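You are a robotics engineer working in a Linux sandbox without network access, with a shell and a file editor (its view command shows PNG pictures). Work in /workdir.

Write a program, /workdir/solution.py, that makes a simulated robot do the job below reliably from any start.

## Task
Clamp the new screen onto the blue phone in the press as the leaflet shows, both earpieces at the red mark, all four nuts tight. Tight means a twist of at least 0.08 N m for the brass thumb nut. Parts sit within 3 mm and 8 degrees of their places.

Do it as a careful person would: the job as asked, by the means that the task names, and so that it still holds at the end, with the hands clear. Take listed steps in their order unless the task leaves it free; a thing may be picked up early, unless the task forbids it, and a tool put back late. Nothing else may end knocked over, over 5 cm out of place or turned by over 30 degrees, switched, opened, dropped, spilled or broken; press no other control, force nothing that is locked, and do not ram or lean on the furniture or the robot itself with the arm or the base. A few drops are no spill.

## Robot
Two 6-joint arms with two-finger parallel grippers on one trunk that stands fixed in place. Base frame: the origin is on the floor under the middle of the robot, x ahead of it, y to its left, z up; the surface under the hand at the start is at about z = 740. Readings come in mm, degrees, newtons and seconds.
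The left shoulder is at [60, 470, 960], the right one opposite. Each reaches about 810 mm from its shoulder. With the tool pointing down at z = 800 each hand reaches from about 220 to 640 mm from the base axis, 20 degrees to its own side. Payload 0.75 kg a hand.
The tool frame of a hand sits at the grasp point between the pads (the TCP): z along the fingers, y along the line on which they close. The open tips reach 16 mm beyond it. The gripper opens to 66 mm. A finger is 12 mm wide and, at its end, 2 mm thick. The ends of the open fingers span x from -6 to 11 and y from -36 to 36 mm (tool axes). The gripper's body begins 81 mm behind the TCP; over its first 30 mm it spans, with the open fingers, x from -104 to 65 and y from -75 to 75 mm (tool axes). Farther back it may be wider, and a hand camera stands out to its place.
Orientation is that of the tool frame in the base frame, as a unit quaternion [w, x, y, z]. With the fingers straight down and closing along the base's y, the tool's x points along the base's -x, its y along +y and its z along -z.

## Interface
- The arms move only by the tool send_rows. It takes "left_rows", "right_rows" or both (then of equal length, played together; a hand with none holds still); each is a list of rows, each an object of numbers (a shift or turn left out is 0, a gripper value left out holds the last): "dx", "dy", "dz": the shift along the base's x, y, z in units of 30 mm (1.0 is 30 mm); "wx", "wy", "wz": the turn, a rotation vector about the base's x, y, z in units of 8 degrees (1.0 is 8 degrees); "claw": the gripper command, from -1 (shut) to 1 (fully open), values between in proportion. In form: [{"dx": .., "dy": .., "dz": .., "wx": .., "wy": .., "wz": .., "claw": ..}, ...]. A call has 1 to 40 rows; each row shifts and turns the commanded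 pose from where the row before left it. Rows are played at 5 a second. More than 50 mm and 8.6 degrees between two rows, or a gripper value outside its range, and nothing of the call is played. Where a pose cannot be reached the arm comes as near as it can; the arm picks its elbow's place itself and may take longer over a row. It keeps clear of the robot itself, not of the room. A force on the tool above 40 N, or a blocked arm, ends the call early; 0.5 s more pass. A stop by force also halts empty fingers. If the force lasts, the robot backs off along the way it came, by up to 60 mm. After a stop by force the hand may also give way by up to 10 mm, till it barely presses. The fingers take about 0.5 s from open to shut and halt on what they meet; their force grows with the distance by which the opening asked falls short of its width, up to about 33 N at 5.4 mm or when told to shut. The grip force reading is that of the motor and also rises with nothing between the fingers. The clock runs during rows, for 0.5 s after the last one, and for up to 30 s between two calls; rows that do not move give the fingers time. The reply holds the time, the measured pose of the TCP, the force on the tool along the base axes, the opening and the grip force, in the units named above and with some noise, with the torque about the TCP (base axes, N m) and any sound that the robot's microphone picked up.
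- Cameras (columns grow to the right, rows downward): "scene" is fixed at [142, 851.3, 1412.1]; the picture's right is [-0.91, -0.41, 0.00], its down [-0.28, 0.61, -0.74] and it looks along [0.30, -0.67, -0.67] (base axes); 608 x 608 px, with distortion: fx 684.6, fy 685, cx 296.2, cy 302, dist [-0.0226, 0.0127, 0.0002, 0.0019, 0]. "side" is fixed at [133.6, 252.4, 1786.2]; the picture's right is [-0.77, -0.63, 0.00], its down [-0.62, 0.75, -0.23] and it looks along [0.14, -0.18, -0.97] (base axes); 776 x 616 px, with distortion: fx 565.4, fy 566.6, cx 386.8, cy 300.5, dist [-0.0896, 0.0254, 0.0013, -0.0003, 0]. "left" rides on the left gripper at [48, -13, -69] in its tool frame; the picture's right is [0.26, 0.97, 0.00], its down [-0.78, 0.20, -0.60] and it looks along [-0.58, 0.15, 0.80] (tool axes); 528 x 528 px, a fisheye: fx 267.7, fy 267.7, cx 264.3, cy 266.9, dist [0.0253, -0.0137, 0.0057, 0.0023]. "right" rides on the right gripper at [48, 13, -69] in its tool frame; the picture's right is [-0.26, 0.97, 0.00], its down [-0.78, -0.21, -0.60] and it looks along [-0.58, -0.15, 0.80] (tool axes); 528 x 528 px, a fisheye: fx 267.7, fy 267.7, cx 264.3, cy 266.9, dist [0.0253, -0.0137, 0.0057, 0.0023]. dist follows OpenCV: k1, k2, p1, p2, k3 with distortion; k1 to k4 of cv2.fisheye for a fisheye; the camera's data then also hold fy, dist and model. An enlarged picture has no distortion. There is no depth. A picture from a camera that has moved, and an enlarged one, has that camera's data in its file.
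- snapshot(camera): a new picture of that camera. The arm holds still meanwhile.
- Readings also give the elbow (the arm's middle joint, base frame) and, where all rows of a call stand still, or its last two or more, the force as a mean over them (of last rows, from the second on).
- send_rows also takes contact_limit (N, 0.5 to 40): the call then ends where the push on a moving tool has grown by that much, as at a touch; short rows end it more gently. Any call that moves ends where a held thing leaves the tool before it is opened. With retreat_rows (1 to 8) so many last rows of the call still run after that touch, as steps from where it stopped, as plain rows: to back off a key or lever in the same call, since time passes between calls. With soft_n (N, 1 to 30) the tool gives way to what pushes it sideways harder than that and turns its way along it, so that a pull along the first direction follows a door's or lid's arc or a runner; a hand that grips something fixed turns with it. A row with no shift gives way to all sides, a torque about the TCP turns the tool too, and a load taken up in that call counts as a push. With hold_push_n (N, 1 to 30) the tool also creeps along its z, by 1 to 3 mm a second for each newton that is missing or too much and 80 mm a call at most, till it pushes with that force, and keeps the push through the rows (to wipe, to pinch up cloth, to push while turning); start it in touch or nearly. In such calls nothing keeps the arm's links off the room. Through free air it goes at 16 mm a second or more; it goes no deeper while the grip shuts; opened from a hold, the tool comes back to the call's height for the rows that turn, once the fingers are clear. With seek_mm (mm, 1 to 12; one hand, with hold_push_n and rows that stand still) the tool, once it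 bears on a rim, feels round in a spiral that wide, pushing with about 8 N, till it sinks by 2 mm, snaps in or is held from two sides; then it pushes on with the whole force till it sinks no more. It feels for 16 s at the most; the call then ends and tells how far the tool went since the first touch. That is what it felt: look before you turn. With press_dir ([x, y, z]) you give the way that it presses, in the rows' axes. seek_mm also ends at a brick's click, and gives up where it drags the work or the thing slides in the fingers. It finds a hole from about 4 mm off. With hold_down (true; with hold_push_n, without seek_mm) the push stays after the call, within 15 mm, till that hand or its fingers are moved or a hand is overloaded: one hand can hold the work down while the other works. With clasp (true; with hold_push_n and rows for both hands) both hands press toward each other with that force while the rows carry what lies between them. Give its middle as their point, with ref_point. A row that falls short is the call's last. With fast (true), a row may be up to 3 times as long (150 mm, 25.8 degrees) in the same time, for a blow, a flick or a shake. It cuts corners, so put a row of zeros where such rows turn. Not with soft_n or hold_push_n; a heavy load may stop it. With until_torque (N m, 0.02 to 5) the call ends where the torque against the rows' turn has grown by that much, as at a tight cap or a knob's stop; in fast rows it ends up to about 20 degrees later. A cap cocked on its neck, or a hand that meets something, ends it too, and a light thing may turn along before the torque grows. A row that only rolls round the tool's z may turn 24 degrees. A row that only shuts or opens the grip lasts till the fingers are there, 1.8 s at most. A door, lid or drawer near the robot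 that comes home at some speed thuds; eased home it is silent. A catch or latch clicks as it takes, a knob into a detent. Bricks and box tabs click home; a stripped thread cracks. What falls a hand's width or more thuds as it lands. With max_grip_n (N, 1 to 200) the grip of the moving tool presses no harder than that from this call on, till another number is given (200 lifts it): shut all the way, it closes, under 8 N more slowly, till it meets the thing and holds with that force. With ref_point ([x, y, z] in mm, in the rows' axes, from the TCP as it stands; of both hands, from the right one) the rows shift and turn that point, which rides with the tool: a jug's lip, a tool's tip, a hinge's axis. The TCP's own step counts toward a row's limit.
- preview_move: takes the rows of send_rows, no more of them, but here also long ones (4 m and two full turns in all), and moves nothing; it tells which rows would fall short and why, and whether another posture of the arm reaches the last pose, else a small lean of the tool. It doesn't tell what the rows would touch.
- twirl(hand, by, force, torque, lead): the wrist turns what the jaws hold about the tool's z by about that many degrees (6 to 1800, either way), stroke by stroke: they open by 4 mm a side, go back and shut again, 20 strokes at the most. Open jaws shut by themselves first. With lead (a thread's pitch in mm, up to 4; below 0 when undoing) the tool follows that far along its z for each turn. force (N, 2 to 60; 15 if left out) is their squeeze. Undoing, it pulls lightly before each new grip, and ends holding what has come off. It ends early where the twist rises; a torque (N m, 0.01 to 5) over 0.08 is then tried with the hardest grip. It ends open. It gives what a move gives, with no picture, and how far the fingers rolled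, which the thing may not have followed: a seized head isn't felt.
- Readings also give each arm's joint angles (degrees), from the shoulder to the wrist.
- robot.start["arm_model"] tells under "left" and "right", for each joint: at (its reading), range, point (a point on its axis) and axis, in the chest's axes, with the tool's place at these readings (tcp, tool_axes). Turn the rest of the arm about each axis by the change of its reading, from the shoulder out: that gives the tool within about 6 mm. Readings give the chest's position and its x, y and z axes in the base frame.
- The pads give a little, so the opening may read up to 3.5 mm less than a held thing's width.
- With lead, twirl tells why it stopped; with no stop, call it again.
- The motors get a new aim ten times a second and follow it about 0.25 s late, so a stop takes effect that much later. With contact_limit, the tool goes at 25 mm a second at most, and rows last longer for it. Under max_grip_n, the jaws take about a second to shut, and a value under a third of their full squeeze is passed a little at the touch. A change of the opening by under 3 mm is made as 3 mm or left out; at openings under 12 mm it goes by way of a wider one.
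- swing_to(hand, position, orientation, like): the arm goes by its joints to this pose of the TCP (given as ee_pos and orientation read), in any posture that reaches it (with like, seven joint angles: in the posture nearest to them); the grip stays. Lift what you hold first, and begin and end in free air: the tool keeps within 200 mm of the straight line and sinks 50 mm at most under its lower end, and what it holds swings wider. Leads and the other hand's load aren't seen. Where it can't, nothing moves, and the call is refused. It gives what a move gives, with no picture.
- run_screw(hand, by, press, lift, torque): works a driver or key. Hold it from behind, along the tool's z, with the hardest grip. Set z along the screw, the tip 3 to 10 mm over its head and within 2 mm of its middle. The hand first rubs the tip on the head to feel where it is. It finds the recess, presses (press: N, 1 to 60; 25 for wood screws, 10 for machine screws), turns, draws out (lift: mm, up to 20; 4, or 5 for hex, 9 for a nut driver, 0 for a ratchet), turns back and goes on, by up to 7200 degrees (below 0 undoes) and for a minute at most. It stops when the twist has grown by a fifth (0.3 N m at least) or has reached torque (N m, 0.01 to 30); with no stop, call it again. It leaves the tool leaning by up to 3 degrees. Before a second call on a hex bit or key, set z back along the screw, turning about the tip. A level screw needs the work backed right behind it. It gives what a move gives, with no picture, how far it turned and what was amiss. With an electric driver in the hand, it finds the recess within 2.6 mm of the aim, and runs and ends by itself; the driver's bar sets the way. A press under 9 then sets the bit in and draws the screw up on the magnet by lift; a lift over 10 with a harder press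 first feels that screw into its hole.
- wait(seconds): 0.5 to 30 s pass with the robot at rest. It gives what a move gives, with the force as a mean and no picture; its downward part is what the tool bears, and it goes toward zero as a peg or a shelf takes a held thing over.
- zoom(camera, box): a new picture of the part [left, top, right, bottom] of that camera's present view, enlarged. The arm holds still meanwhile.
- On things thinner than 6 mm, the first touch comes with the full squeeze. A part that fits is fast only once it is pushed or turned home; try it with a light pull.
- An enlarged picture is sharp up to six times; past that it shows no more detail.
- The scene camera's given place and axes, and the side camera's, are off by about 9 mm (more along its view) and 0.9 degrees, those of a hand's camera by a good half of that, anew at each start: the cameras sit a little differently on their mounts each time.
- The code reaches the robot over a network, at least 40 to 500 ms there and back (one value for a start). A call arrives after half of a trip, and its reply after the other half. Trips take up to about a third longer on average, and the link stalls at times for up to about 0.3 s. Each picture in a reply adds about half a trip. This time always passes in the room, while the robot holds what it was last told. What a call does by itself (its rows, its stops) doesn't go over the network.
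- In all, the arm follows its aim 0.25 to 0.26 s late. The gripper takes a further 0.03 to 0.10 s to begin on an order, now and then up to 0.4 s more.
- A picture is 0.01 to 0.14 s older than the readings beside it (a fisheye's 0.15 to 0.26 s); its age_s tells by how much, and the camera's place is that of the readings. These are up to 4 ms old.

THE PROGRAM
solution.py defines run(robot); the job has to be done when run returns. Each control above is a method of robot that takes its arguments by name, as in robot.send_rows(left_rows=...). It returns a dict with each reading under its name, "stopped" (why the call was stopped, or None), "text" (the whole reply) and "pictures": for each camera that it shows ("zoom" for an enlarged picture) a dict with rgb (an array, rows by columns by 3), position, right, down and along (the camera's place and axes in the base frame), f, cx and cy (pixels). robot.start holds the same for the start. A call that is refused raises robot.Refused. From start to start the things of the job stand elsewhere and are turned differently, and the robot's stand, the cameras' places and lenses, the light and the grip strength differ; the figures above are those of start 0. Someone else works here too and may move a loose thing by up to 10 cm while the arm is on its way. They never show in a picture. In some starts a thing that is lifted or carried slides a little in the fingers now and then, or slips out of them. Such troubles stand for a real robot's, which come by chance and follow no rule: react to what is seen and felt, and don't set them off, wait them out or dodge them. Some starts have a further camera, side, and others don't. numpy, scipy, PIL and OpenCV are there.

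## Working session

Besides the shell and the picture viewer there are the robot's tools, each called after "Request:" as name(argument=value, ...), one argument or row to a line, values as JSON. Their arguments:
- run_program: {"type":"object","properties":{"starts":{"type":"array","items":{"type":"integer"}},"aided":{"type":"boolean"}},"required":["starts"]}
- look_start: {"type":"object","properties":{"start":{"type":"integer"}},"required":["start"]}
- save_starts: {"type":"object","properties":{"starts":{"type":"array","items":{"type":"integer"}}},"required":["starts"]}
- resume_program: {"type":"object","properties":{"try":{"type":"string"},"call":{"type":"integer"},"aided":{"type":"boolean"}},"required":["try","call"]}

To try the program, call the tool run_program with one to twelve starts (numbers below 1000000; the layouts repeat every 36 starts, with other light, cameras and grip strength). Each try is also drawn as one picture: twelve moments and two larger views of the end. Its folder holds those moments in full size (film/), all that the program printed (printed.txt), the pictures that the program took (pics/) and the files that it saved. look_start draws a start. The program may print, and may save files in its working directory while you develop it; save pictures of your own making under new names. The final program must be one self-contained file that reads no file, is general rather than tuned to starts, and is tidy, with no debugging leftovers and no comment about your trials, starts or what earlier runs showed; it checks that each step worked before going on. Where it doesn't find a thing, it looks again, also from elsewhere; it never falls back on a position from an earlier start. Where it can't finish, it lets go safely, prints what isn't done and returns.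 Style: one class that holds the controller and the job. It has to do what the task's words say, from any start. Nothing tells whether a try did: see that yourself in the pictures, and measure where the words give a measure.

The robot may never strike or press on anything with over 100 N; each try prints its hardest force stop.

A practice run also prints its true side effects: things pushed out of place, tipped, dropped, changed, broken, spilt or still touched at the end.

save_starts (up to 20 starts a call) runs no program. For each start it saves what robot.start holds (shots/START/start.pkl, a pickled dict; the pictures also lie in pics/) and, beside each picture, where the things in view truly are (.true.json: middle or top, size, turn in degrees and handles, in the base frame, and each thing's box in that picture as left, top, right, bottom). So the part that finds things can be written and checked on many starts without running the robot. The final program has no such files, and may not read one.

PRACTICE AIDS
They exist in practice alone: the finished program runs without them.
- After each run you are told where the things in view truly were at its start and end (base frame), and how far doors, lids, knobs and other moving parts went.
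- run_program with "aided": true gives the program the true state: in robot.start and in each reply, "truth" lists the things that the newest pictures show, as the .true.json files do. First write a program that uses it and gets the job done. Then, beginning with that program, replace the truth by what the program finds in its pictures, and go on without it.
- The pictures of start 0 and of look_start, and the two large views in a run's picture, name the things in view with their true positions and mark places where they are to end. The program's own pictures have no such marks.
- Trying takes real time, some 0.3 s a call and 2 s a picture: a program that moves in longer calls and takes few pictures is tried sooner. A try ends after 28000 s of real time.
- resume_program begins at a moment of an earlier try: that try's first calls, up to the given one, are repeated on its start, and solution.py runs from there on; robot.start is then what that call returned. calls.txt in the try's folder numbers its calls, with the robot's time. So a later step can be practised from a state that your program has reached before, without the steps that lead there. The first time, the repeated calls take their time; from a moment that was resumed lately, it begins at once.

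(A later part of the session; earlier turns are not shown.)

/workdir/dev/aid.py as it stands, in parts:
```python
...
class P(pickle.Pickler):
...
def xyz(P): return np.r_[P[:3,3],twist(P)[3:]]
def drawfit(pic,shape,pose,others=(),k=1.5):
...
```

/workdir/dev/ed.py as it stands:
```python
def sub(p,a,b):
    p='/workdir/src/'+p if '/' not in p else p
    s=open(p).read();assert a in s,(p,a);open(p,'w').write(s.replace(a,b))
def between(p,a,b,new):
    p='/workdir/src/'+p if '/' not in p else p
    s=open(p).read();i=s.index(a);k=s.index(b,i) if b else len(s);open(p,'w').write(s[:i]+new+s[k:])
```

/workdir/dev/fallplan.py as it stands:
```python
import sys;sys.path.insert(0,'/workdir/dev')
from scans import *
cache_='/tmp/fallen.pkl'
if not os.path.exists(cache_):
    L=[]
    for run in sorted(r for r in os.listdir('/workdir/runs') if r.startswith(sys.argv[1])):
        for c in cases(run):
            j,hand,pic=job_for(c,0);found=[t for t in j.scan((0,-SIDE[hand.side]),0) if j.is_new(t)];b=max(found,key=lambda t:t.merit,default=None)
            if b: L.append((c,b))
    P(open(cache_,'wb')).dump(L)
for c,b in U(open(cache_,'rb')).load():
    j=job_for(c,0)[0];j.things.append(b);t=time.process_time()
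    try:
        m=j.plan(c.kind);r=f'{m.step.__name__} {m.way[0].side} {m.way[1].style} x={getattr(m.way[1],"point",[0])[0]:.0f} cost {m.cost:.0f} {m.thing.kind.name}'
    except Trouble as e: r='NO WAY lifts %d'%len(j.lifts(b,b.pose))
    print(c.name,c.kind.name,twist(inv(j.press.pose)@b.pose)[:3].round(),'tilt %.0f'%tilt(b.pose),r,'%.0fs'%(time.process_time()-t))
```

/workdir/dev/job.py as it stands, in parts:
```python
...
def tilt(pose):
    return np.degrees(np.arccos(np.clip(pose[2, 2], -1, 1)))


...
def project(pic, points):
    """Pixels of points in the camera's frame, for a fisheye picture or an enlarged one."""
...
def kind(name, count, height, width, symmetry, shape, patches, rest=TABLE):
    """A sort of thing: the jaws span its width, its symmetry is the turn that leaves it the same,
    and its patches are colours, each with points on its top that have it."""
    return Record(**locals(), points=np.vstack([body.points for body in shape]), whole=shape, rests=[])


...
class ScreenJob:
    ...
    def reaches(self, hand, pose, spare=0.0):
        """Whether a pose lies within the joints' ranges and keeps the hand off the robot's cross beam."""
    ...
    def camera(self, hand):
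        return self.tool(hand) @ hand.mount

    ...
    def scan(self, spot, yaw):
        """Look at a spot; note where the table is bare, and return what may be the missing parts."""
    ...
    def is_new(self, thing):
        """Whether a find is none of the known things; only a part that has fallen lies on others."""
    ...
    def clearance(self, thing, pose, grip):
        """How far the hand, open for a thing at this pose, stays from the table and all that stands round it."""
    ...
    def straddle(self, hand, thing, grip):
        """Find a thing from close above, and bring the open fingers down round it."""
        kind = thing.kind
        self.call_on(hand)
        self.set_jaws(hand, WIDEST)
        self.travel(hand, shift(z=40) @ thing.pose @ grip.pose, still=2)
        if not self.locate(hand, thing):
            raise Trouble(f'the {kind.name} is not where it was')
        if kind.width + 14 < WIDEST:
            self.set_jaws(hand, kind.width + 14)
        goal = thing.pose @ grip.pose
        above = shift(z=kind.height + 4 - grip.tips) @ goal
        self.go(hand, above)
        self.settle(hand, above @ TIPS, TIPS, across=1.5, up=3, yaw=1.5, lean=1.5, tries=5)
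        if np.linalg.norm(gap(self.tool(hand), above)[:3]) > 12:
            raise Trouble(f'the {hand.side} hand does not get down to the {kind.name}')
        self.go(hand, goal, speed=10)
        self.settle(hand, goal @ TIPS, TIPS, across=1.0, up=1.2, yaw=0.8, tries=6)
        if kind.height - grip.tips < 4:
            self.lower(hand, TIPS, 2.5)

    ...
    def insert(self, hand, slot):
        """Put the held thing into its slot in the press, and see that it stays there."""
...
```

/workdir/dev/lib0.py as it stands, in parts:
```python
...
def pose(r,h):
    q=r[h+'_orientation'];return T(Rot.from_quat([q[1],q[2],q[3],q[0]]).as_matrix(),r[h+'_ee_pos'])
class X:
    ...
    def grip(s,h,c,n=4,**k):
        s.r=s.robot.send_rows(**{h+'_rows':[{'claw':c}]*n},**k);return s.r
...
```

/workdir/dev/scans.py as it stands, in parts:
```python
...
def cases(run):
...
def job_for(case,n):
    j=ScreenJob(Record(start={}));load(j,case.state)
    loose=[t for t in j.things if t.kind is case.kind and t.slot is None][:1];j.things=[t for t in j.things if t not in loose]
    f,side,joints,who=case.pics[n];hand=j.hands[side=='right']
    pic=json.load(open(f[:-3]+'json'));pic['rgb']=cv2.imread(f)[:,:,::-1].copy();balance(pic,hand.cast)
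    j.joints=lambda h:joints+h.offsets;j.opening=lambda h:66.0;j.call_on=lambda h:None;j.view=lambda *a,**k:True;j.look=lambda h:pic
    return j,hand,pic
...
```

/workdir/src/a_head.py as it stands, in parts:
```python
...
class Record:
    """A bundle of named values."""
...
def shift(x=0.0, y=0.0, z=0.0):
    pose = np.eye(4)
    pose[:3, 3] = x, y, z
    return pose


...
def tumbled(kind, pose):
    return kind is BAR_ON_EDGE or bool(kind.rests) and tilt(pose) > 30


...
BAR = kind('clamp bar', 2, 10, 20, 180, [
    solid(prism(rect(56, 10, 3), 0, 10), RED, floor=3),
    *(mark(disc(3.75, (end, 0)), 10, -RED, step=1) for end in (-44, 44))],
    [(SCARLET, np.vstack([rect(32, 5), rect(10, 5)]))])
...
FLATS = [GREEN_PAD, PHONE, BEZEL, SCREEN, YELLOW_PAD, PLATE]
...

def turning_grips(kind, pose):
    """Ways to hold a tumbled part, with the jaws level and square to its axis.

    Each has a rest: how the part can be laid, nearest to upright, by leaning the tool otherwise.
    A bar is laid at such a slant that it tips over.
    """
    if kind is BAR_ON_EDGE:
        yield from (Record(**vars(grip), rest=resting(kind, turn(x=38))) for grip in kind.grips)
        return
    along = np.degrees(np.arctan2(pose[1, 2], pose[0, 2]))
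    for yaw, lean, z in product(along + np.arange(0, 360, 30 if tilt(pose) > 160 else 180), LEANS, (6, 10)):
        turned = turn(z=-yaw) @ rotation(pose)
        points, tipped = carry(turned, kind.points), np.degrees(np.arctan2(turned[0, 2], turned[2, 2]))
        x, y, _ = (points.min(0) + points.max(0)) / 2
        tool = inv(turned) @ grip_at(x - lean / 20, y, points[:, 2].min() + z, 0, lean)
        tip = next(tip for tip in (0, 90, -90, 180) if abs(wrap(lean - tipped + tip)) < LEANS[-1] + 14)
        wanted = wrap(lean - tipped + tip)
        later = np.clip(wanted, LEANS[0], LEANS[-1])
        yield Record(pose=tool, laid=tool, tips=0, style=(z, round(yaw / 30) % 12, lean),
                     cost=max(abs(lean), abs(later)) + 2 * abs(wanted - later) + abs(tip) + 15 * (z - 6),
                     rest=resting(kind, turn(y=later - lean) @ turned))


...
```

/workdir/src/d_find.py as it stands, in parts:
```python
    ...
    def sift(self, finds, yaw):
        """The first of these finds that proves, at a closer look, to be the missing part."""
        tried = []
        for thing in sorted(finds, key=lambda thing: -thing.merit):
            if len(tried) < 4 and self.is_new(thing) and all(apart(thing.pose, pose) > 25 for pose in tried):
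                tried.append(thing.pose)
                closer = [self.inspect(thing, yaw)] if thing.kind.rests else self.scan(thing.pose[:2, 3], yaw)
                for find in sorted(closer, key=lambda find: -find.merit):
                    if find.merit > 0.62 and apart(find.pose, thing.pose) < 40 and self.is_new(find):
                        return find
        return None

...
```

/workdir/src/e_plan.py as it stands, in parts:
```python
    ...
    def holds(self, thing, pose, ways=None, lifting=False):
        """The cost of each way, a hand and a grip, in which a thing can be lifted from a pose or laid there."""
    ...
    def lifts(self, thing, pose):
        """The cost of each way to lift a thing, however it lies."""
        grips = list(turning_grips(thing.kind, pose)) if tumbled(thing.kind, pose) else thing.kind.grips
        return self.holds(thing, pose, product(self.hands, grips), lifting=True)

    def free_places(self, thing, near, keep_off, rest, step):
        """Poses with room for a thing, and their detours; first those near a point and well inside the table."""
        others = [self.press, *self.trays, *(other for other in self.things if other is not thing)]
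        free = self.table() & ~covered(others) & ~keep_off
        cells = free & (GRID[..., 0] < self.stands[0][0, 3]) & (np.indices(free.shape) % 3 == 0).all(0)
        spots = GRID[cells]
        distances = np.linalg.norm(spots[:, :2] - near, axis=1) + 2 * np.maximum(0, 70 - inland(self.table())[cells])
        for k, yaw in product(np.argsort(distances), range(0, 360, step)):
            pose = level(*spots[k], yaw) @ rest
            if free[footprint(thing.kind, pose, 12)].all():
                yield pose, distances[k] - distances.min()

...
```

Request:
run_program(
  starts=[4,13,37,46,47,53,115,120,74,81],
)

```text
start 4: the program ran to its end; ended at 672 s after 364 calls; force stops 0; side effects: none; picture: runs/057_start4/film.png
truly, at the start (base frame, mm): screen press middle [472.0, 53.0, 772.0], turned -99.0 degrees; orange corner stop middle [358.0, 413.0, 752.0], turned -101.0 degrees; orange corner stop middle [288.0, 212.0, 752.0], turned 75.0 degrees; orange corner stop middle [338.0, 215.0, 752.0], turned 177.0 degrees; orange corner stop middle [354.0, 343.0, 752.0], turned 107.0 degrees; green rubber pad middle [509.0, 376.0, 754.0], turned -102.0 degrees; open blue phone middle [491.0, 292.0, 757.0], turned -102.0 degrees; white screen bezel middle [474.0, 208.0, 754.0], turned -102.0 degrees; new phone screen middle [570.0, -97.0, 754.0], turned -87.0 degrees; yellow rubber pad middle [575.0, -182.0, 756.0], turned -87.0 degrees; pressure plate middle [580.0, -268.0, 758.0], turned -87.0 degrees; red clamp bar middle [318.0, -91.0, 745.0], turned 118.0 degrees; red clamp bar middle [336.0, -267.0, 745.0], turned -104.0 degrees; brass thumb nut middle [426.0, -90.0, 747.0], turned -166.0 degrees; brass thumb nut middle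 [404.0, -176.0, 747.0], turned -125.0 degrees; brass thumb nut middle [442.0, -243.0, 747.0], turned -1.0 degrees
truly, at the end (base frame, mm): screen press middle [389.0, 9.0, 772.0], turned -107.0 degrees; orange corner stop middle [440.0, -39.0, 766.0], turned -107.0 degrees; orange corner stop middle [338.0, 56.0, 766.0], turned 73.0 degrees; orange corner stop middle [320.0, -2.0, 766.0], turned 163.0 degrees; orange corner stop middle [458.0, 20.0, 766.0], turned -17.0 degrees; green rubber pad middle [464.0, 230.0, 756.0], turned -104.0 degrees; open blue phone middle [491.0, 292.0, 757.0], turned -102.0 degrees; white screen bezel middle [474.0, 208.0, 754.0], turned -102.0 degrees; new phone screen middle [570.0, -97.0, 754.0], turned -87.0 degrees; yellow rubber pad middle [575.0, -182.0, 756.0], turned -87.0 degrees; pressure plate middle [580.0, -268.0, 758.0], turned -87.0 degrees; red clamp bar middle [321.0, -118.0, 745.0], turned 150.0 degrees; red clamp bar middle [336.0, -267.0, 745.0], turned -104.0 degrees; brass thumb nut middle [411.0, -135.0, 747.0], turned -163.0 degrees; brass thumb nut middle [404.0, -176.0, 747.0], turned -125.0 degrees; brass thumb nut middle [442.0, -243.0, 747.0], turned -1.0 degrees

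start 13: the program ran to its end; ended at 1580 s after 846 calls; force stops 1, the hardest at 40 N; side effects: none; picture: runs/057_start13/film.png
truly, at the start (base frame, mm): screen press middle [538.0, -17.0, 772.0], turned -91.0 degrees; orange corner stop middle [405.0, 305.0, 752.0], turned 56.0 degrees; orange corner stop middle [392.0, 212.0, 752.0], turned 102.0 degrees; orange corner stop middle [374.0, 65.0, 752.0], turned -127.0 degrees; orange corner stop middle [436.0, 104.0, 752.0], turned -73.0 degrees; green rubber pad middle [578.0, 304.0, 754.0], turned -76.0 degrees; open blue phone middle [599.0, 221.0, 757.0], turned -76.0 degrees; white screen bezel middle [621.0, 138.0, 754.0], turned -76.0 degrees; new phone screen middle [623.0, -166.0, 754.0], turned -106.0 degrees; yellow rubber pad middle [600.0, -249.0, 756.0], turned -106.0 degrees; pressure plate middle [576.0, -332.0, 758.0], turned -106.0 degrees; red clamp bar middle [366.0, -128.0, 745.0], turned -101.0 degrees; red clamp bar middle [373.0, -390.0, 745.0], turned -19.0 degrees; brass thumb nut middle [441.0, -164.0, 747.0], turned -155.0 degrees; brass thumb nut middle [323.0, -215.0, 747.0], turned -81.0 degrees; brass thumb nut middle [330.0, -284.0, 747.0], turned 104.0 degrees
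truly, at the end (base frame, mm): screen press middle [408.0, -5.0, 772.0], turned -85.0 degrees; orange corner stop middle [468.0, 31.0, 766.0], turned 5.0 degrees; orange corner stop middle [343.0, 20.0, 766.0], turned 97.0 degrees; orange corner stop middle [347.0, -41.0, 766.0], turned -175.0 degrees; orange corner stop middle [473.0, -31.0, 766.0], turned -85.0 degrees; green rubber pad middle [408.0, -5.0, 755.0], turned -86.0 degrees; open blue phone middle [453.0, 10.0, 778.0], turned -92.0 degrees; white screen bezel middle [620.0, 138.0, 754.0], turned -76.0 degrees; new phone screen middle [623.0, -166.0, 754.0], turned -106.0 degrees; yellow rubber pad middle [600.0, -249.0, 756.0], turned -106.0 degrees; pressure plate middle [576.0, -332.0, 758.0], turned -106.0 degrees; red clamp bar middle [358.0, -149.0, 745.0], turned -31.0 degrees; red clamp bar middle [373.0, -390.0, 745.0], turned -19.0 degrees; brass thumb nut middle [441.0, -164.0, 747.0], turned -155.0 degrees; brass thumb nut middle [323.0, -215.0, 747.0], turned -81.0 degrees; brass thumb nut middle [330.0, -284.0, 747.0], turned 104.0 degrees

start 37: the program ran to its end; ended at 3198 s after 1598 calls; force stops 0; side effects: none; picture: runs/057_start37/film.png
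truly, at the start (base frame, mm): screen press middle [465.0, 55.0, 772.0], turned 88.0 degrees; orange corner stop middle [285.0, 391.0, 752.0], turned -97.0 degrees; orange corner stop middle [362.0, 326.0, 752.0], turned -169.0 degrees; orange corner stop middle [401.0, 206.0, 752.0], turned 124.0 degrees; orange corner stop middle [289.0, 197.0, 752.0], turned 169.0 degrees; green rubber pad middle [532.0, 368.0, 754.0], turned -81.0 degrees; open blue phone middle [546.0, 283.0, 757.0], turned -81.0 degrees; white screen bezel middle [559.0, 198.0, 754.0], turned -81.0 degrees; new phone screen middle [527.0, -89.0, 754.0], turned -80.0 degrees; yellow rubber pad middle [542.0, -173.0, 756.0], turned -80.0 degrees; pressure plate middle [557.0, -258.0, 758.0], turned -80.0 degrees; red clamp bar middle [280.0, -296.0, 745.0], turned 95.0 degrees; red clamp bar middle [352.0, -310.0, 745.0], turned -96.0 degrees; brass thumb nut middle [363.0, -86.0, 747.0], turned 153.0 degrees; brass thumb nut middle [322.0, -157.0, 747.0], turned 174.0 degrees; brass thumb nut middle [293.0, -54.0, 747.0], turned 147.0 degrees
truly, at the end (base frame, mm): screen press middle [438.0, 72.0, 772.0], turned 89.0 degrees; orange corner stop middle [500.0, 40.0, 766.0], turned -90.0 degrees; orange corner stop middle [375.0, 104.0, 766.0], turned 88.0 degrees; orange corner stop middle [374.0, 43.0, 766.0], turned 179.0 degrees; orange corner stop middle [502.0, 101.0, 766.0], turned 0.0 degrees; green rubber pad middle [438.0, 72.0, 755.0], turned 89.0 degrees; open blue phone middle [438.0, 72.0, 761.0], turned 88.0 degrees; white screen bezel middle [437.0, 72.0, 765.0], turned 89.0 degrees; new phone screen middle [438.0, 72.0, 767.0], turned 88.0 degrees; yellow rubber pad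 middle [437.0, 72.0, 771.0], turned 89.0 degrees; pressure plate middle [438.0, 72.0, 779.0], turned 89.0 degrees; red clamp bar middle [467.0, 71.0, 789.0], turned -91.0 degrees; red clamp bar middle [408.0, 72.0, 789.0], turned -91.0 degrees; brass thumb nut middle [467.0, 28.0, 803.0], turned 29.0 degrees; brass thumb nut middle [469.0, 116.0, 803.0], turned -9.0 degrees; brass thumb nut middle [409.0, 117.0, 803.0], turned -55.0 degrees

start 46: the program ran to its end; ended at 1527 s after 830 calls; force stops 0; side effects: none; picture: runs/057_start46/film.png
truly, at the start (base frame, mm): screen press middle [419.0, 52.0, 772.0], turned -88.0 degrees; orange corner stop middle [289.0, 162.0, 752.0], turned 157.0 degrees; orange corner stop middle [376.0, 216.0, 752.0], turned -177.0 degrees; orange corner stop middle [270.0, 41.0, 752.0], turned -91.0 degrees; orange corner stop middle [383.0, 357.0, 752.0], turned -140.0 degrees; green rubber pad middle [511.0, 357.0, 754.0], turned -92.0 degrees; open blue phone middle [508.0, 271.0, 757.0], turned -92.0 degrees; white screen bezel middle [504.0, 185.0, 754.0], turned -92.0 degrees; new phone screen middle [520.0, -105.0, 754.0], turned -87.0 degrees; yellow rubber pad middle [525.0, -191.0, 756.0], turned -87.0 degrees; pressure plate middle [530.0, -277.0, 758.0], turned -87.0 degrees; red clamp bar middle [263.0, -114.0, 745.0], turned -93.0 degrees; red clamp bar middle [364.0, -326.0, 745.0], turned 11.0 degrees; brass thumb nut middle [280.0, -16.0, 747.0], turned -24.0 degrees; brass thumb nut middle [330.0, -60.0, 747.0], turned -145.0 degrees; brass thumb nut middle [328.0, -147.0, 747.0], turned 61.0 degrees
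truly, at the end (base frame, mm):

start 47: the program ran to its end; ended at 2519 s after 1585 calls; force stops 0; side effects: none; picture: runs/057_start47/film.png
truly, at the start (base frame, mm): screen press middle [437.0, 53.0, 772.0], turned -94.0 degrees; orange corner stop middle [301.0, -26.0, 752.0], turned -151.0 degrees; orange corner stop middle [367.0, 375.0, 752.0], turned -17.0 degrees; orange corner stop middle [277.0, 46.0, 752.0], turned 1.0 degrees; orange corner stop middle [365.0, 187.0, 752.0], turned -115.0 degrees; green rubber pad middle [523.0, 360.0, 754.0], turned -90.0 degrees; open blue phone middle [523.0, 274.0, 757.0], turned -90.0 degrees; white screen bezel middle [523.0, 188.0, 754.0], turned -90.0 degrees; new phone screen middle [532.0, -100.0, 754.0], turned -93.0 degrees; yellow rubber pad middle [527.0, -186.0, 756.0], turned -93.0 degrees; pressure plate middle [523.0, -272.0, 758.0], turned -93.0 degrees; red clamp bar middle [289.0, 142.0, 745.0], turned 76.0 degrees; red clamp bar middle [255.0, -183.0, 745.0], turned 119.0 degrees; brass thumb nut middle [332.0, -103.0, 747.0], turned -6.0 degrees; brass thumb nut middle [327.0, -204.0, 747.0], turned -72.0 degrees; brass thumb nut middle [363.0, -311.0, 747.0], turned -68.0 degrees
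truly, at the end (base frame, mm): screen press middle [407.0, 47.0, 772.0], turned -87.0 degrees; orange corner stop middle [342.0, 74.0, 766.0], turned 93.0 degrees; orange corner stop middle [471.0, 19.0, 766.0], turned -87.0 degrees; orange corner stop middle [468.0, 81.0, 766.0], turned 4.0 degrees; orange corner stop middle [346.0, 13.0, 766.0], turned -178.0 degrees; green rubber pad middle [407.0, 46.0, 755.0], turned -87.0 degrees; open blue phone middle [407.0, 46.0, 761.0], turned -87.0 degrees; white screen bezel middle [408.0, 47.0, 765.0], turned -87.0 degrees; new phone screen middle [407.0, 46.0, 767.0], turned -87.0 degrees; yellow rubber pad middle [407.0, 47.0, 771.0], turned 93.0 degrees; pressure plate middle [408.0, 46.0, 779.0], turned 93.0 degrees; red clamp bar middle [438.0, 48.0, 789.0], turned 93.0 degrees; red clamp bar middle [376.0, 45.0, 789.0], turned 93.0 degrees; brass thumb nut middle [379.0, 1.0, 803.0], turned -21.0 degrees; brass thumb nut middle [439.0, 4.0, 803.0], turned -91.0 degrees; brass thumb nut middle [435.0, 92.0, 803.0], turned -67.0 degrees

start 53: the program ran to its end; ended at 3133 s after 1944 calls; force stops 0; side effects: none; picture: runs/057_start53/film.png
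truly, at the start (base frame, mm): screen press middle [540.0, 141.0, 772.0], turned -93.0 degrees; orange corner stop middle [375.0, 470.0, 752.0], turned 54.0 degrees; orange corner stop middle [453.0, 280.0, 752.0], turned -23.0 degrees; orange corner stop middle [365.0, 375.0, 752.0], turned -57.0 degrees; orange corner stop middle [398.0, 244.0, 752.0], turned 16.0 degrees; green rubber pad middle [635.0, 480.0, 754.0], turned -97.0 degrees; open blue phone middle [625.0, 395.0, 757.0], turned -97.0 degrees; white screen bezel middle [615.0, 310.0, 754.0], turned -97.0 degrees; new phone screen middle [566.0, -29.0, 754.0], turned -101.0 degrees; yellow rubber pad middle [550.0, -114.0, 756.0], turned -101.0 degrees; pressure plate middle [533.0, -198.0, 758.0], turned -101.0 degrees; red clamp bar middle [376.0, 108.0, 745.0], turned 86.0 degrees; red clamp bar middle [329.0, -111.0, 745.0], turned -81.0 degrees; brass thumb nut middle [377.0, -6.0, 747.0], turned -161.0 degrees; brass thumb nut middle [404.0, -65.0, 747.0], turned -117.0 degrees; brass thumb nut middle [405.0, -184.0, 747.0], turned -70.0 degrees
truly, at the end (base frame, mm): screen press middle [537.0, 128.0, 772.0], turned -90.0 degrees; orange corner stop middle [600.0, 97.0, 766.0], turned -89.0 degrees; orange corner stop middle [600.0, 159.0, 766.0], turned 0.0 degrees; orange corner stop middle [474.0, 157.0, 766.0], turned 90.0 degrees; orange corner stop middle [474.0, 96.0, 766.0], turned 180.0 degrees; green rubber pad middle [537.0, 128.0, 755.0], turned -89.0 degrees; open blue phone middle [537.0, 127.0, 761.0], turned -90.0 degrees; white screen bezel middle [537.0, 127.0, 765.0], turned -90.0 degrees; new phone screen middle [536.0, 127.0, 767.0], turned -89.0 degrees; yellow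 rubber pad middle [536.0, 128.0, 771.0], turned -90.0 degrees; pressure plate middle [537.0, 127.0, 779.0], turned 90.0 degrees; red clamp bar middle [566.0, 128.0, 789.0], turned -89.0 degrees; red clamp bar middle [508.0, 128.0, 789.0], turned -90.0 degrees; brass thumb nut middle [567.0, 172.0, 803.0], turned 173.0 degrees; brass thumb nut middle [507.0, 171.0, 803.0], turned -127.0 degrees; brass thumb nut middle [507.0, 83.0, 803.0], turned -99.0 degrees

start 115: the program ran to its end; ended at 3596 s after 1876 calls; force stops 1, the hardest at 40 N; side effects: none; picture: runs/057_start115/film.png
truly, at the start (base frame, mm): screen press middle [473.0, -2.0, 772.0], turned -93.0 degrees; orange corner stop middle [347.0, -40.0, 752.0], turned 169.0 degrees; orange corner stop middle [377.0, 113.0, 752.0], turned -52.0 degrees; orange corner stop middle [321.0, 309.0, 752.0], turned 36.0 degrees; orange corner stop middle [294.0, 223.0, 752.0], turned 6.0 degrees; green rubber pad middle [563.0, 315.0, 754.0], turned -110.0 degrees; open blue phone middle [533.0, 235.0, 757.0], turned -110.0 degrees; white screen bezel middle [503.0, 154.0, 754.0], turned -110.0 degrees; new phone screen middle [558.0, -184.0, 754.0], turned -100.0 degrees; yellow rubber pad middle [544.0, -269.0, 756.0], turned -100.0 degrees; pressure plate middle [529.0, -354.0, 758.0], turned -100.0 degrees; red clamp bar middle [285.0, -10.0, 745.0], turned 80.0 degrees; red clamp bar middle [294.0, -319.0, 745.0], turned 126.0 degrees; brass thumb nut middle [368.0, -105.0, 747.0], turned 0.0 degrees; brass thumb nut middle [386.0, -167.0, 747.0], turned -23.0 degrees; brass thumb nut middle [301.0, -176.0, 747.0], turned -63.0 degrees
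truly, at the end (base frame, mm): screen press middle [467.0, -1.0, 772.0], turned -103.0 degrees; orange corner stop middle [522.0, -46.0, 766.0], turned -101.0 degrees; orange corner stop middle [399.0, -17.0, 766.0], turned 167.0 degrees; orange corner stop middle [535.0, 14.0, 766.0], turned -15.0 degrees; orange corner stop middle [412.0, 43.0, 766.0], turned 77.0 degrees; green rubber pad middle [467.0, -2.0, 755.0], turned 77.0 degrees; open blue phone middle [467.0, -2.0, 761.0], turned -103.0 degrees; white screen bezel middle [467.0, -2.0, 765.0], turned 77.0 degrees; new phone screen middle [467.0, -1.0, 767.0], turned -103.0 degrees; yellow rubber pad middle [467.0, -1.0, 772.0], turned 77.0 degrees; pressure plate middle [466.0, -1.0, 779.0], turned 77.0 degrees; red clamp bar middle [439.0, 5.0, 789.0], turned -103.0 degrees; red clamp bar middle [497.0, -8.0, 789.0], turned 77.0 degrees; brass thumb nut middle [448.0, 48.0, 803.0], turned -21.0 degrees; brass thumb nut middle [428.0, -38.0, 803.0], turned -44.0 degrees; brass thumb nut middle [487.0, -51.0, 803.0], turned -88.0 degrees

start 120: the program ran to its end; ended at 2606 s after 1457 calls; force stops 0; side effects: none; picture: runs/057_start120/film.png
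truly, at the start (base frame, mm): screen press middle [433.0, 15.0, 772.0], turned -89.0 degrees; orange corner stop middle [347.0, 196.0, 752.0], turned -33.0 degrees; orange corner stop middle [293.0, 139.0, 752.0], turned 161.0 degrees; orange corner stop middle [305.0, -87.0, 752.0], turned -150.0 degrees; orange corner stop middle [283.0, 372.0, 752.0], turned 159.0 degrees; green rubber pad middle [467.0, 329.0, 754.0], turned -80.0 degrees; open blue phone middle [482.0, 244.0, 757.0], turned -80.0 degrees; white screen bezel middle [496.0, 159.0, 754.0], turned -80.0 degrees; new phone screen middle [462.0, -161.0, 754.0], turned -75.0 degrees; yellow rubber pad middle [484.0, -244.0, 756.0], turned -75.0 degrees; pressure plate middle [506.0, -327.0, 758.0], turned -75.0 degrees; red clamp bar middle [282.0, 28.0, 745.0], turned 82.0 degrees; red clamp bar middle [290.0, -276.0, 745.0], turned 84.0 degrees; brass thumb nut middle [300.0, -173.0, 747.0], turned 70.0 degrees; brass thumb nut middle [215.0, -119.0, 747.0], turned -137.0 degrees; brass thumb nut middle [339.0, -303.0, 747.0], turned 37.0 degrees
truly, at the end (base frame, mm): screen press middle [401.0, 10.0, 772.0], turned -100.0 degrees; orange corner stop middle [334.0, -9.0, 766.0], turned 171.0 degrees; orange corner stop middle [345.0, 51.0, 766.0], turned 81.0 degrees; orange corner stop middle [458.0, -32.0, 766.0], turned -100.0 degrees; orange corner stop middle [469.0, 29.0, 766.0], turned -10.0 degrees; green rubber pad middle [402.0, 10.0, 755.0], turned 80.0 degrees; open blue phone middle [402.0, 10.0, 761.0], turned -100.0 degrees; white screen bezel middle [402.0, 9.0, 765.0], turned 80.0 degrees; new phone screen middle [401.0, 11.0, 767.0], turned -100.0 degrees; yellow rubber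 pad middle [401.0, 10.0, 772.0], turned 79.0 degrees; pressure plate middle [400.0, 10.0, 779.0], turned -101.0 degrees; red clamp bar middle [431.0, 5.0, 789.0], turned 80.0 degrees; red clamp bar middle [372.0, 16.0, 789.0], turned 80.0 degrees; brass thumb nut middle [423.0, -39.0, 803.0], turned 55.0 degrees; brass thumb nut middle [439.0, 48.0, 803.0], turned -139.0 degrees; brass thumb nut middle [364.0, -28.0, 803.0], turned 21.0 degrees

start 74: the program ran to its end; ended at 1345 s after 784 calls; force stops 0; side effects: none; picture: runs/057_start74/film.png
truly, at the start (base frame, mm): screen press middle [486.0, 37.0, 772.0], turned -92.0 degrees; orange corner stop middle [322.0, -53.0, 752.0], turned 27.0 degrees; orange corner stop middle [386.0, 181.0, 752.0], turned 10.0 degrees; orange corner stop middle [351.0, 241.0, 752.0], turned 79.0 degrees; orange corner stop middle [366.0, 306.0, 752.0], turned -51.0 degrees; green rubber pad middle [551.0, 375.0, 754.0], turned -105.0 degrees; open blue phone middle [530.0, 291.0, 757.0], turned -105.0 degrees; white screen bezel middle [508.0, 208.0, 754.0], turned -105.0 degrees; new phone screen middle [550.0, -100.0, 754.0], turned -97.0 degrees; yellow rubber pad middle [540.0, -185.0, 756.0], turned -97.0 degrees; pressure plate middle [530.0, -271.0, 758.0], turned -97.0 degrees; red clamp bar middle [359.0, -351.0, 745.0], turned -4.0 degrees; red clamp bar middle [293.0, -146.0, 745.0], turned -121.0 degrees; brass thumb nut middle [287.0, 56.0, 747.0], turned 98.0 degrees; brass thumb nut middle [394.0, -100.0, 747.0], turned -104.0 degrees; brass thumb nut middle [406.0, -214.0, 747.0], turned -85.0 degrees
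truly, at the end (base frame, mm): screen press middle [377.0, 33.0, 772.0], turned -93.0 degrees; orange corner stop middle [438.0, -1.0, 766.0], turned -92.0 degrees; orange corner stop middle [312.0, 6.0, 766.0], turned 177.0 degrees; orange corner stop middle [442.0, 60.0, 766.0], turned -5.0 degrees; orange corner stop middle [315.0, 68.0, 766.0], turned 87.0 degrees; green rubber pad middle [376.0, 33.0, 755.0], turned 87.0 degrees; open blue phone middle [376.0, 34.0, 761.0], turned -93.0 degrees; white screen bezel middle [376.0, 33.0, 765.0], turned 86.0 degrees; new phone screen middle [376.0, 33.0, 768.0], turned -94.0 degrees; yellow rubber pad middle [420.0, -35.0, 765.0], turned -94.0 degrees; pressure plate middle [530.0, -271.0, 758.0], turned -97.0 degrees; red clamp bar middle [359.0, -351.0, 745.0], turned -4.0 degrees; red clamp bar middle [293.0, -146.0, 745.0], turned -121.0 degrees; brass thumb nut middle [310.0, 180.0, 747.0], turned 95.0 degrees; brass thumb nut middle [394.0, -100.0, 747.0], turned -104.0 degrees; brass thumb nut middle [406.0, -214.0, 747.0], turned -85.0 degrees

start 81: the program ran to its end; ended at 2813 s after 1723 calls; force stops 0; side effects: none; picture: runs/057_start81/film.png
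truly, at the start (base frame, mm): screen press middle [484.0, 107.0, 772.0], turned -86.0 degrees; orange corner stop middle [336.0, 361.0, 752.0], turned 57.0 degrees; orange corner stop middle [425.0, 314.0, 752.0], turned -58.0 degrees; orange corner stop middle [323.0, 265.0, 752.0], turned 77.0 degrees; orange corner stop middle [348.0, 418.0, 752.0], turned -33.0 degrees; green rubber pad middle [574.0, 442.0, 754.0], turned -86.0 degrees; open blue phone middle [579.0, 356.0, 757.0], turned -86.0 degrees; white screen bezel middle [585.0, 270.0, 754.0], turned -86.0 degrees; new phone screen middle [529.0, -90.0, 754.0], turned -99.0 degrees; yellow rubber pad middle [516.0, -175.0, 756.0], turned -99.0 degrees; pressure plate middle [503.0, -260.0, 758.0], turned -99.0 degrees; red clamp bar middle [304.0, 4.0, 745.0], turned -172.0 degrees; red clamp bar middle [325.0, -286.0, 745.0], turned -176.0 degrees; brass thumb nut middle [284.0, -86.0, 747.0], turned -83.0 degrees; brass thumb nut middle [389.0, -90.0, 747.0], turned 141.0 degrees; brass thumb nut middle [346.0, -180.0, 747.0], turned -81.0 degrees
truly, at the end (base frame, mm): screen press middle [468.0, 117.0, 772.0], turned -73.0 degrees; orange corner stop middle [537.0, 106.0, 766.0], turned -72.0 degrees; orange corner stop middle [519.0, 165.0, 766.0], turned 17.0 degrees; orange corner stop middle [417.0, 69.0, 766.0], turned -163.0 degrees; orange corner stop middle [399.0, 127.0, 766.0], turned 107.0 degrees; green rubber pad middle [468.0, 117.0, 755.0], turned 108.0 degrees; open blue phone middle [468.0, 116.0, 761.0], turned -73.0 degrees; white screen bezel middle [468.0, 116.0, 765.0], turned 107.0 degrees; new phone screen middle [467.0, 116.0, 767.0], turned -72.0 degrees; yellow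 rubber pad middle [467.0, 117.0, 772.0], turned -73.0 degrees; pressure plate middle [467.0, 117.0, 779.0], turned 108.0 degrees; red clamp bar middle [496.0, 126.0, 789.0], turned -73.0 degrees; red clamp bar middle [439.0, 109.0, 789.0], turned 108.0 degrees; brass thumb nut middle [510.0, 84.0, 803.0], turned -65.0 degrees; brass thumb nut middle [484.0, 168.0, 803.0], turned 169.0 degrees; brass thumb nut middle [426.0, 150.0, 803.0], turned -63.0 degrees
```

```bash
cd /workdir; for s in 4 13 46 74; do echo "#### $s"; grep -v '^$' runs/057_start$s/printed.txt | grep -E 'DROP|looking|found|Stopped|END|^== ' | sed -n '/DROP/,$p' | tail -14 | cut -c1-170; done
```

```text
#### 4
== t639 DROP green pad route 0.40 [   6.  233.   77.   -0.   -0. -177.]
dropped green pad route 0.40; looking again
   found green pad [460.5 228.1 754.3] tilt 2  1.0 t662
Stopped because there is no way to get the green pad into the press. Not done: fitting the green pad, fitting the phone, fitting the bezel, fitting the screen, fitting th
END t 671.6 calls 364 cpu 61
#### 13
== t945 green pad L tilt28 NUDGE cost 23 from [413.  -2. 768.  -1.] slot [0. 0. 3. 0.]
the green pad is not in its place; looking again
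   found green pad [411.5  -4.2 767.5] tilt 28  0.93 t1013
== t1013 green pad R tilt28 (-6.5, 180, 0, 0) cost 44 from [ 412.   -4.  767. -174.] slot [0. 0. 3. 0.]
== t1049 DROP green pad dip [ 2. -9. 43. -8.  0. -0.]
dropped green pad dip; looking again
   found green pad [411.4 -18.  766.9] tilt 28  0.96 t1079
== t1079 green pad R tilt28 NUDGE cost 75 from [411. -18. 767.   4.] slot [0. 0. 3. 0.]
== t1108 phone L tilt0 (-1.5, 180, 0, 0) cost 44 from [600. 220. 752.  15.] slot [0. 0. 3. 0.]
== t1148 DROP phone route 0.85 [32. 32. 80.  0.  0.  1.]
dropped phone route 0.85; looking again
the phone is not to be found; looking again
Stopped because the phone is not to be found. Not done: fitting the phone, fitting the bezel, fitting the screen, fitting the yellow pad, fitting the pressure plate, fitt
END t 1580.2 calls 846 cpu 177
#### 46
   found clamp bar [302.8 -64.2 741.8] tilt 11  0.99 t1259
== t1259 clamp bar R tilt0 (2, 0, 0, 0) cost 29 from [ 264. -112.  740.   87.] slot [-30.   0.  31. -90.]
== t1288 DROP clamp bar route 0.76 [-54. -34.  81.   0.   0. -47.]
dropped clamp bar route 0.76; looking again
   found clamp bar [281.9 -49.7 749.4] tilt 24  0.88 t1311
== t1311 clamp bar L tilt24 (2, 180, 0, -10) cost 93 from [282. -50. 749. 123.] slot [30.  0. 31. 90.]
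== t1391 clamp bar R tilt11 (2, 180, 0, 0) cost 30 from [303. -64. 742. 108.] slot [-30.   0.  31.  90.]
the right arm does not reach; looking again
   found clamp bar [309.5 -62.9 742.2] tilt 21  0.98 t1456
== t1456 clamp bar L tilt21 (2, 180, 0, 0) cost 30 from [310. -63. 742. 107.] slot [-30.   0.  31.  90.]
the left arm was stopped: stopped in row 7 (left hand): the held thing left the tool; the commanded pose is now the measured one; looking again
   found clamp bar [326.4 -59.2 741.3] tilt 13  0.96 t1517
Stopped because there is no way to get the clamp bar into the press. Not done: fitting the clamp bars, fitting the thumb nuts, tightening the nuts, putting the press back
END t 1527.3 calls 830 cpu 256
#### 74
== t850 bezel L tilt13 (-6.5, 0, 0, 0) cost 44 from [381.  37. 770.  -3.] slot [ 0.  0. 10.  0.]
the bezel does not go between the stops; looking again
   found bezel [380.8  29.9 764.2] tilt 1  0.95 t1011
== t1016 screen R tilt0 (-6.5, 0, -14, 0) cost 55 from [ 554. -105.  752.   -7.] slot [ 0.  0. 12.  0.]
== t1044 DROP screen route 0.40 [108. -73.  74.   0.   0.  -2.]
dropped screen route 0.40; looking again
   found screen [480.  -50.8 751.9] tilt 1  0.97 t1067
== t1067 screen R tilt1 (-6.5, 0, -7, 0) cost 38 from [480. -51. 752.  -1.] slot [ 0.  0. 12.  0.]
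== t1107 yellow pad R tilt0 (-3.5, 180, -7, 0) cost 31 from [ 544. -191.  752.  173.] slot [  0.   0.  15. 180.]
== t1130 DROP yellow pad route 0.71 [ 51. -61.  78.   0.   0. 179.]
dropped yellow pad route 0.71; looking again
   found yellow pad [425.2 -36.5 763.9] tilt 54  0.66 t1336
Stopped because there is no way to get the yellow pad into the press. Not done: fitting the yellow pad, fitting the pressure plate, fitting the clamp bars, fitting the th
END t 1344.9 calls 784 cpu 143
```

```bash
cd /workdir; cat > /tmp/t1.py <<'E'
import sys;sys.path.insert(0,'/workdir/dev')
from scans import *
ims=[];L=[]
for run in ('057_start4','057_start46','057_start74','057_start13'):
    c=list(cases(run))[-1];best=None
    for n in (range(len(c.pics))[-2:] if run!='057_start13' else range(4)):
        j,hand,pic=job_for(c,n);found=[t for t in j.scan((0,-SIDE[hand.side]),0) if j.is_new(t)];b=max(found,key=lambda t:t.merit,default=None)
        print(run,n,b and (round(b.merit,2),xyz(b.pose).round(),round(tilt(b.pose))))
        if b and(best is None or b.merit>best[0].merit): best=b,j,hand,pic
    b,j,hand,pic=best;pose=inv(j.camera(hand))@b.pose;L.append((c,b))
    im=drawfit(pic,b.kind.shape,pose,k=2);u=project(pic,pose[:3,3])*2;ims.append(cv2.getRectSubPix(im,(370,370),tuple(map(float,u))))
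    R=[(round(j.clearance(b,b.pose,g.pose),1),g.style) for g in b.kind.grips if any(j.reaches(h,b.pose@g.pose,5) for h in j.hands)];print(sorted(R)[::-1][:4])
cv2.imwrite('/tmp/a.png',np.hstack(ims));P(open('/tmp/fallen.pkl','wb')).dump(L)
E
python3 /tmp/t1.py
```

```text
057_start4 1 (np.float64(1.0), array([460., 228., 754.,  -0.,   2., 165.]), 1)
057_start4 2 (np.float64(1.0), array([461., 228., 754.,  -0.,   2., 165.]), 1)
[(np.float64(0.6), (0, 180, 14, 0)), (np.float64(0.6), (0, 0, -14, 0)), (np.float64(0.4), (0, 180, 7, 0)), (np.float64(0.4), (0, 180, 0, 0))]
057_start46 1 (np.float64(0.99), array([327., -58., 741.,   1.,  11., 154.]), 8)
057_start46 2 (np.float64(0.96), array([326., -59., 741.,   3.,  18., 153.]), 13)
[(np.float64(-0.3), (2, 180, 42, 10)), (np.float64(-0.3), (2, 0, -42, -10)), (np.float64(-0.5), (2, 180, 35, 10)), (np.float64(-0.5), (2, 0, -28, -10))]
057_start74 30 (np.float64(0.28), array([757., 467., 740.,   0.,   0.,  81.]), 0)
057_start74 31 (np.float64(0.65), array([425., -37., 764.,  -3., -81., 157.]), 54)
[(0.0, (0, 180, 42, 0)), (0.0, (0, 180, 42, 0)), (0.0, (0, 180, 35, 0)), (0.0, (0, 180, 35, 0))]
057_start13 0 (np.float64(0.26), array([463.,  12., 762.,  41.,  -4.,  -3.]), 42)
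057_start13 1 (np.float64(0.34), array([454.,  11., 775.,  41.,  -1.,  -2.]), 41)
057_start13 2 (np.float64(0.24), array([482.,   8., 758.,  33.,  14.,  -6.]), 36)
057_start13 3 (np.float64(0.53), array([454.,  12., 775.,  41.,  -1.,  -2.]), 41)
[(np.float64(3.5), (0, 0, 14, 0)), (np.float64(3.5), (0, 0, 14, 0)), (np.float64(3.5), (0, 0, 7, 0)), (np.float64(3.5), (0, 0, 7, 0))]
```

View /tmp/a.png

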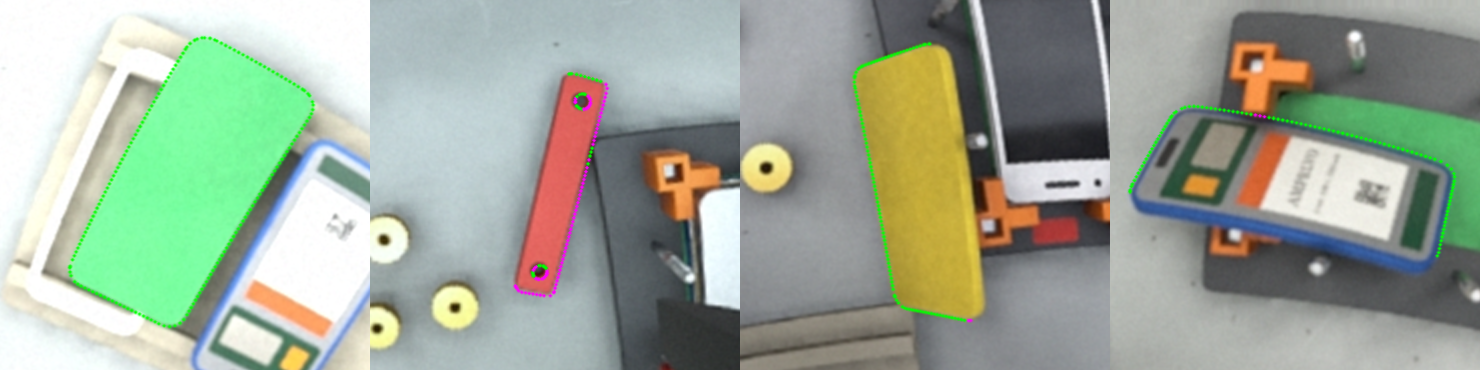

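```bash
cd /workdir; PYTHONPATH=dev python3 - <<'E'
from ed import *
sub('a_head.py','''def turning_grips(kind, pose):''','''def outer_grips(kind):
    """Ways to hold a long part off its middle, for where it is hemmed in."""
    offsets = [shift(x, y) for x, y in ((-20, 0), (20, 0), (0, -2), (0, 2))]
    return [Record(pose=offset @ grip.pose, laid=offset @ grip.laid, tips=grip.tips, style=(*grip.style, k),
                   cost=grip.cost + 40) for k, offset in enumerate(offsets) for grip in kind.grips if grip.lean < 25]


def turning_grips(kind, pose):''')
between('e_plan.py','''        grips = list(turning_grips(thing.kind, pose))''','''    def free_places''','''        kind = thing.kind
        choices = [turning_grips(kind, pose) if tumbled(kind, pose) else kind.grips]
        choices += [outer_grips(kind)] if kind is BAR or kind in FLATS else []
        costs = (self.holds(thing, pose, product(self.hands, grips), lifting=True) for grips in choices)
        return next(filter(None, costs), {})

''')
sub('d_find.py','''                for find in sorted(closer, key=lambda find: -find.merit):
                    if find.merit > 0.62 and apart''','''                least = 0.62 if thing.kind.rests else 0.5
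                for find in sorted(closer, key=lambda find: -find.merit):
                    if find.merit > least and apart''')
E
python3 dev/build.py; python3 dev/fallplan.py 057; sed -n 1,30p dev/plansim.py | cut -c1-200
```

```text
start4 t639 green pad [  7. 233.   1.] tilt 1 lay_aside left (0, 180, 0, 0, 3) x=0 cost 229 green pad 7s
start46 t1472 clamp bar [-68. -87. -13.] tilt 8 lay_aside right (2, 180, 0, 10, 0) x=0 cost 198 clamp bar 15s
start74 t1130 yellow pad [ 48. -63.  10.] tilt 54 lay_aside right (0, 180, 0, 0, 2) x=0 cost 180 yellow pad 24s
start13 t1148 phone [46. 14. 21.] tilt 41 lay_aside right (-1.5, 0, 0, 0) x=28 cost 118 phone 23s
"""Planner-only runs on real and on made-up layouts."""
import sys,glob,time;sys.path.insert(0,'/workdir/dev')
from map import *
RUNS=['045_start0','045_start2']+[f'049_start{k}' for k in (1,3,4,5,6,8,9,10,11,12,13,16)]
class Sim(ScreenJob):
    def make(s,m):
        m.slot=None if m.step.__name__=='lay_aside' else m.goal
        g=m.way[1];s.log.append(f"{m.thing.kind.name.split()[-1][:4]}{m.way[0].side[0].upper()}{m.cost:.0f}"+('' if m.slot is not None else '>')+(f'/{g.lean:.0f}' if getattr(g,'lean',0)>20 else ''))
        s.worst=max(s.worst,m.cost)
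        m.thing.slot=m.slot;m.thing.pose=s.press.pose@m.slot if m.slot is not None else shift(*s.rng.normal(0,1.5,2))@m.goal
    def attempt(s,step,hand,thing,*a):
        if thing is s.press:
            P=a[0].path[-1];P=level(*P[:2,3]+s.rng.normal(0,4,2),PRESS_TOP,heading(P)+s.rng.normal(0,2.5));s.stands.append(P);s.press.pose=P
            for t in s.things:
                if t.slot is not None: t.pose=P@t.slot
            s.log.append(f'PULL{hand.side[0]}({P[0,3]:.0f},{P[1,3]:.0f},{heading(P):.0f})')
        else: thing.slot=level(*thing.slot[:2,3],THREAD_END);thing.pose=s.press.pose@thing.slot
def layout(n):
    rng=np.random.default_rng(n);r=RUNS[n%len(RUNS)]
    j=Sim(Record(start={}));load(j,min(glob.glob(f'/workdir/runs/{r}/c*.pkl'),key=lambda f:int(f.split('/c')[-1][:-4])))
    j.rng=rng;j.log=[];j.worst=0;j.failures=Counter();j.stands=j.stands[:1]
    j.bare|=covered([j.press,*j.trays,*j.things],15)
    if n<len(RUNS): return j
    front=GRID[np.argmax(j.table()[:,120]),0,0];P=j.press.pose
    c=np.array([rng.uniform(415,572),rng.uniform(-45,115)]);d=np.rint((c-P[:2,3])/CELL).astype(int)
    j.bare=np.roll(j.bare,d,(0,1));front+=d[0]*CELL
    j.bare[GRID[...,0]<185]=False
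    j.press.pose=j.stands[0]=level(*c,PRESS_TOP,rng.uniform(-10,10)+180*(rng.random()<.15))
    while True:
        j.trays=[];flats=[]
```

```bash
cd /workdir; (timeout 560 python3 dev/plansim.py 0-3 > /tmp/p1.txt 2>&1 &  timeout 560 python3 dev/plansim.py 20-23 > /tmp/p2.txt 2>&1; wait); cat /tmp/p1.txt /tmp/p2.txt | cut -c1-260; awk 'length>120' dev/job.py; cp dev/job.py solution.py; cp -r src src_058
```

```text
0 ok (371,160,7) moves 25 worst 107 back 3 cpu 63: barL107>/28 nutR47> nutR48> PULLl(369,101,14) PULLl(341,69,20) screR78/21 barR66/21 nutR42> nutR43> PULLl(365,122,8) PULLl(370,156,21)
1 ok (490,33,-2) moves 24 worst 55 back 10 cpu 66: stopR48> nutL41> PULLl(441,66,8) PULLl(393,36,-4) PULLl(380,24,-5) nutR51> PULLl(428,64,5) PULLl(485,42,-1)
2 ok (460,51,177) moves 24 worst 197 back 30 cpu 103: nutR41> nutR41> PULLl(417,25,-171) PULLl(369,35,170) stopL72/28 screR197>/42 nutR46> nutR41> PULLl(431,53,178)
3 ok (565,91,-8) moves 32 worst 157 back 5 cpu 114: stopL54> stopL48> barL49> PULLl(506,121,3) PULLl(488,141,-6) PULLl(436,107,3) nutR41> screR157>/21 padR83> platR49> barR85/28 nutR40> nutR45> nutR40> nutR46> PULLl(495,89,-1) PULLl(560,91,-9)
20 ok (459,29,-8) moves 22 worst 72 back 12 cpu 56: stopL47> nutR44> PULLl(404,-6,6) stopL72/28 nutR55> nutR43> PULLl(457,17,0)
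21 ok (538,52,-176) moves 29 worst 131 back 1 cpu 99: barL48> stopL49> PULLl(487,58,-163) nutR41> nutR41> PULLl(434,73,-177) PULLl(428,21,165) PULLl(409,13,169) stopL62/21 screR131> nutR106>/21 nutR115>/28 PULLl(474,31,177) PULLl(537,51,-175)
22 ok (473,-13,-8) moves 21 worst 56 back 23 cpu 48: stopR47> PULLl(421,-23,9) PULLr(391,-19,-2) nutR56> PULLr(452,-24,-2)
23 ok (524,58,173) moves 29 worst 118 back 10 cpu 103: barL52> stopL47> nutR41> nutR42> PULLl(475,48,163) PULLl(429,81,176) PULLl(401,31,-176) PULLr(395,13,-178) stopL61/21 screR118> nutR91>/21 nutL98>/21 PULLl(456,36,-174) PULLl(516,63,-175)
```

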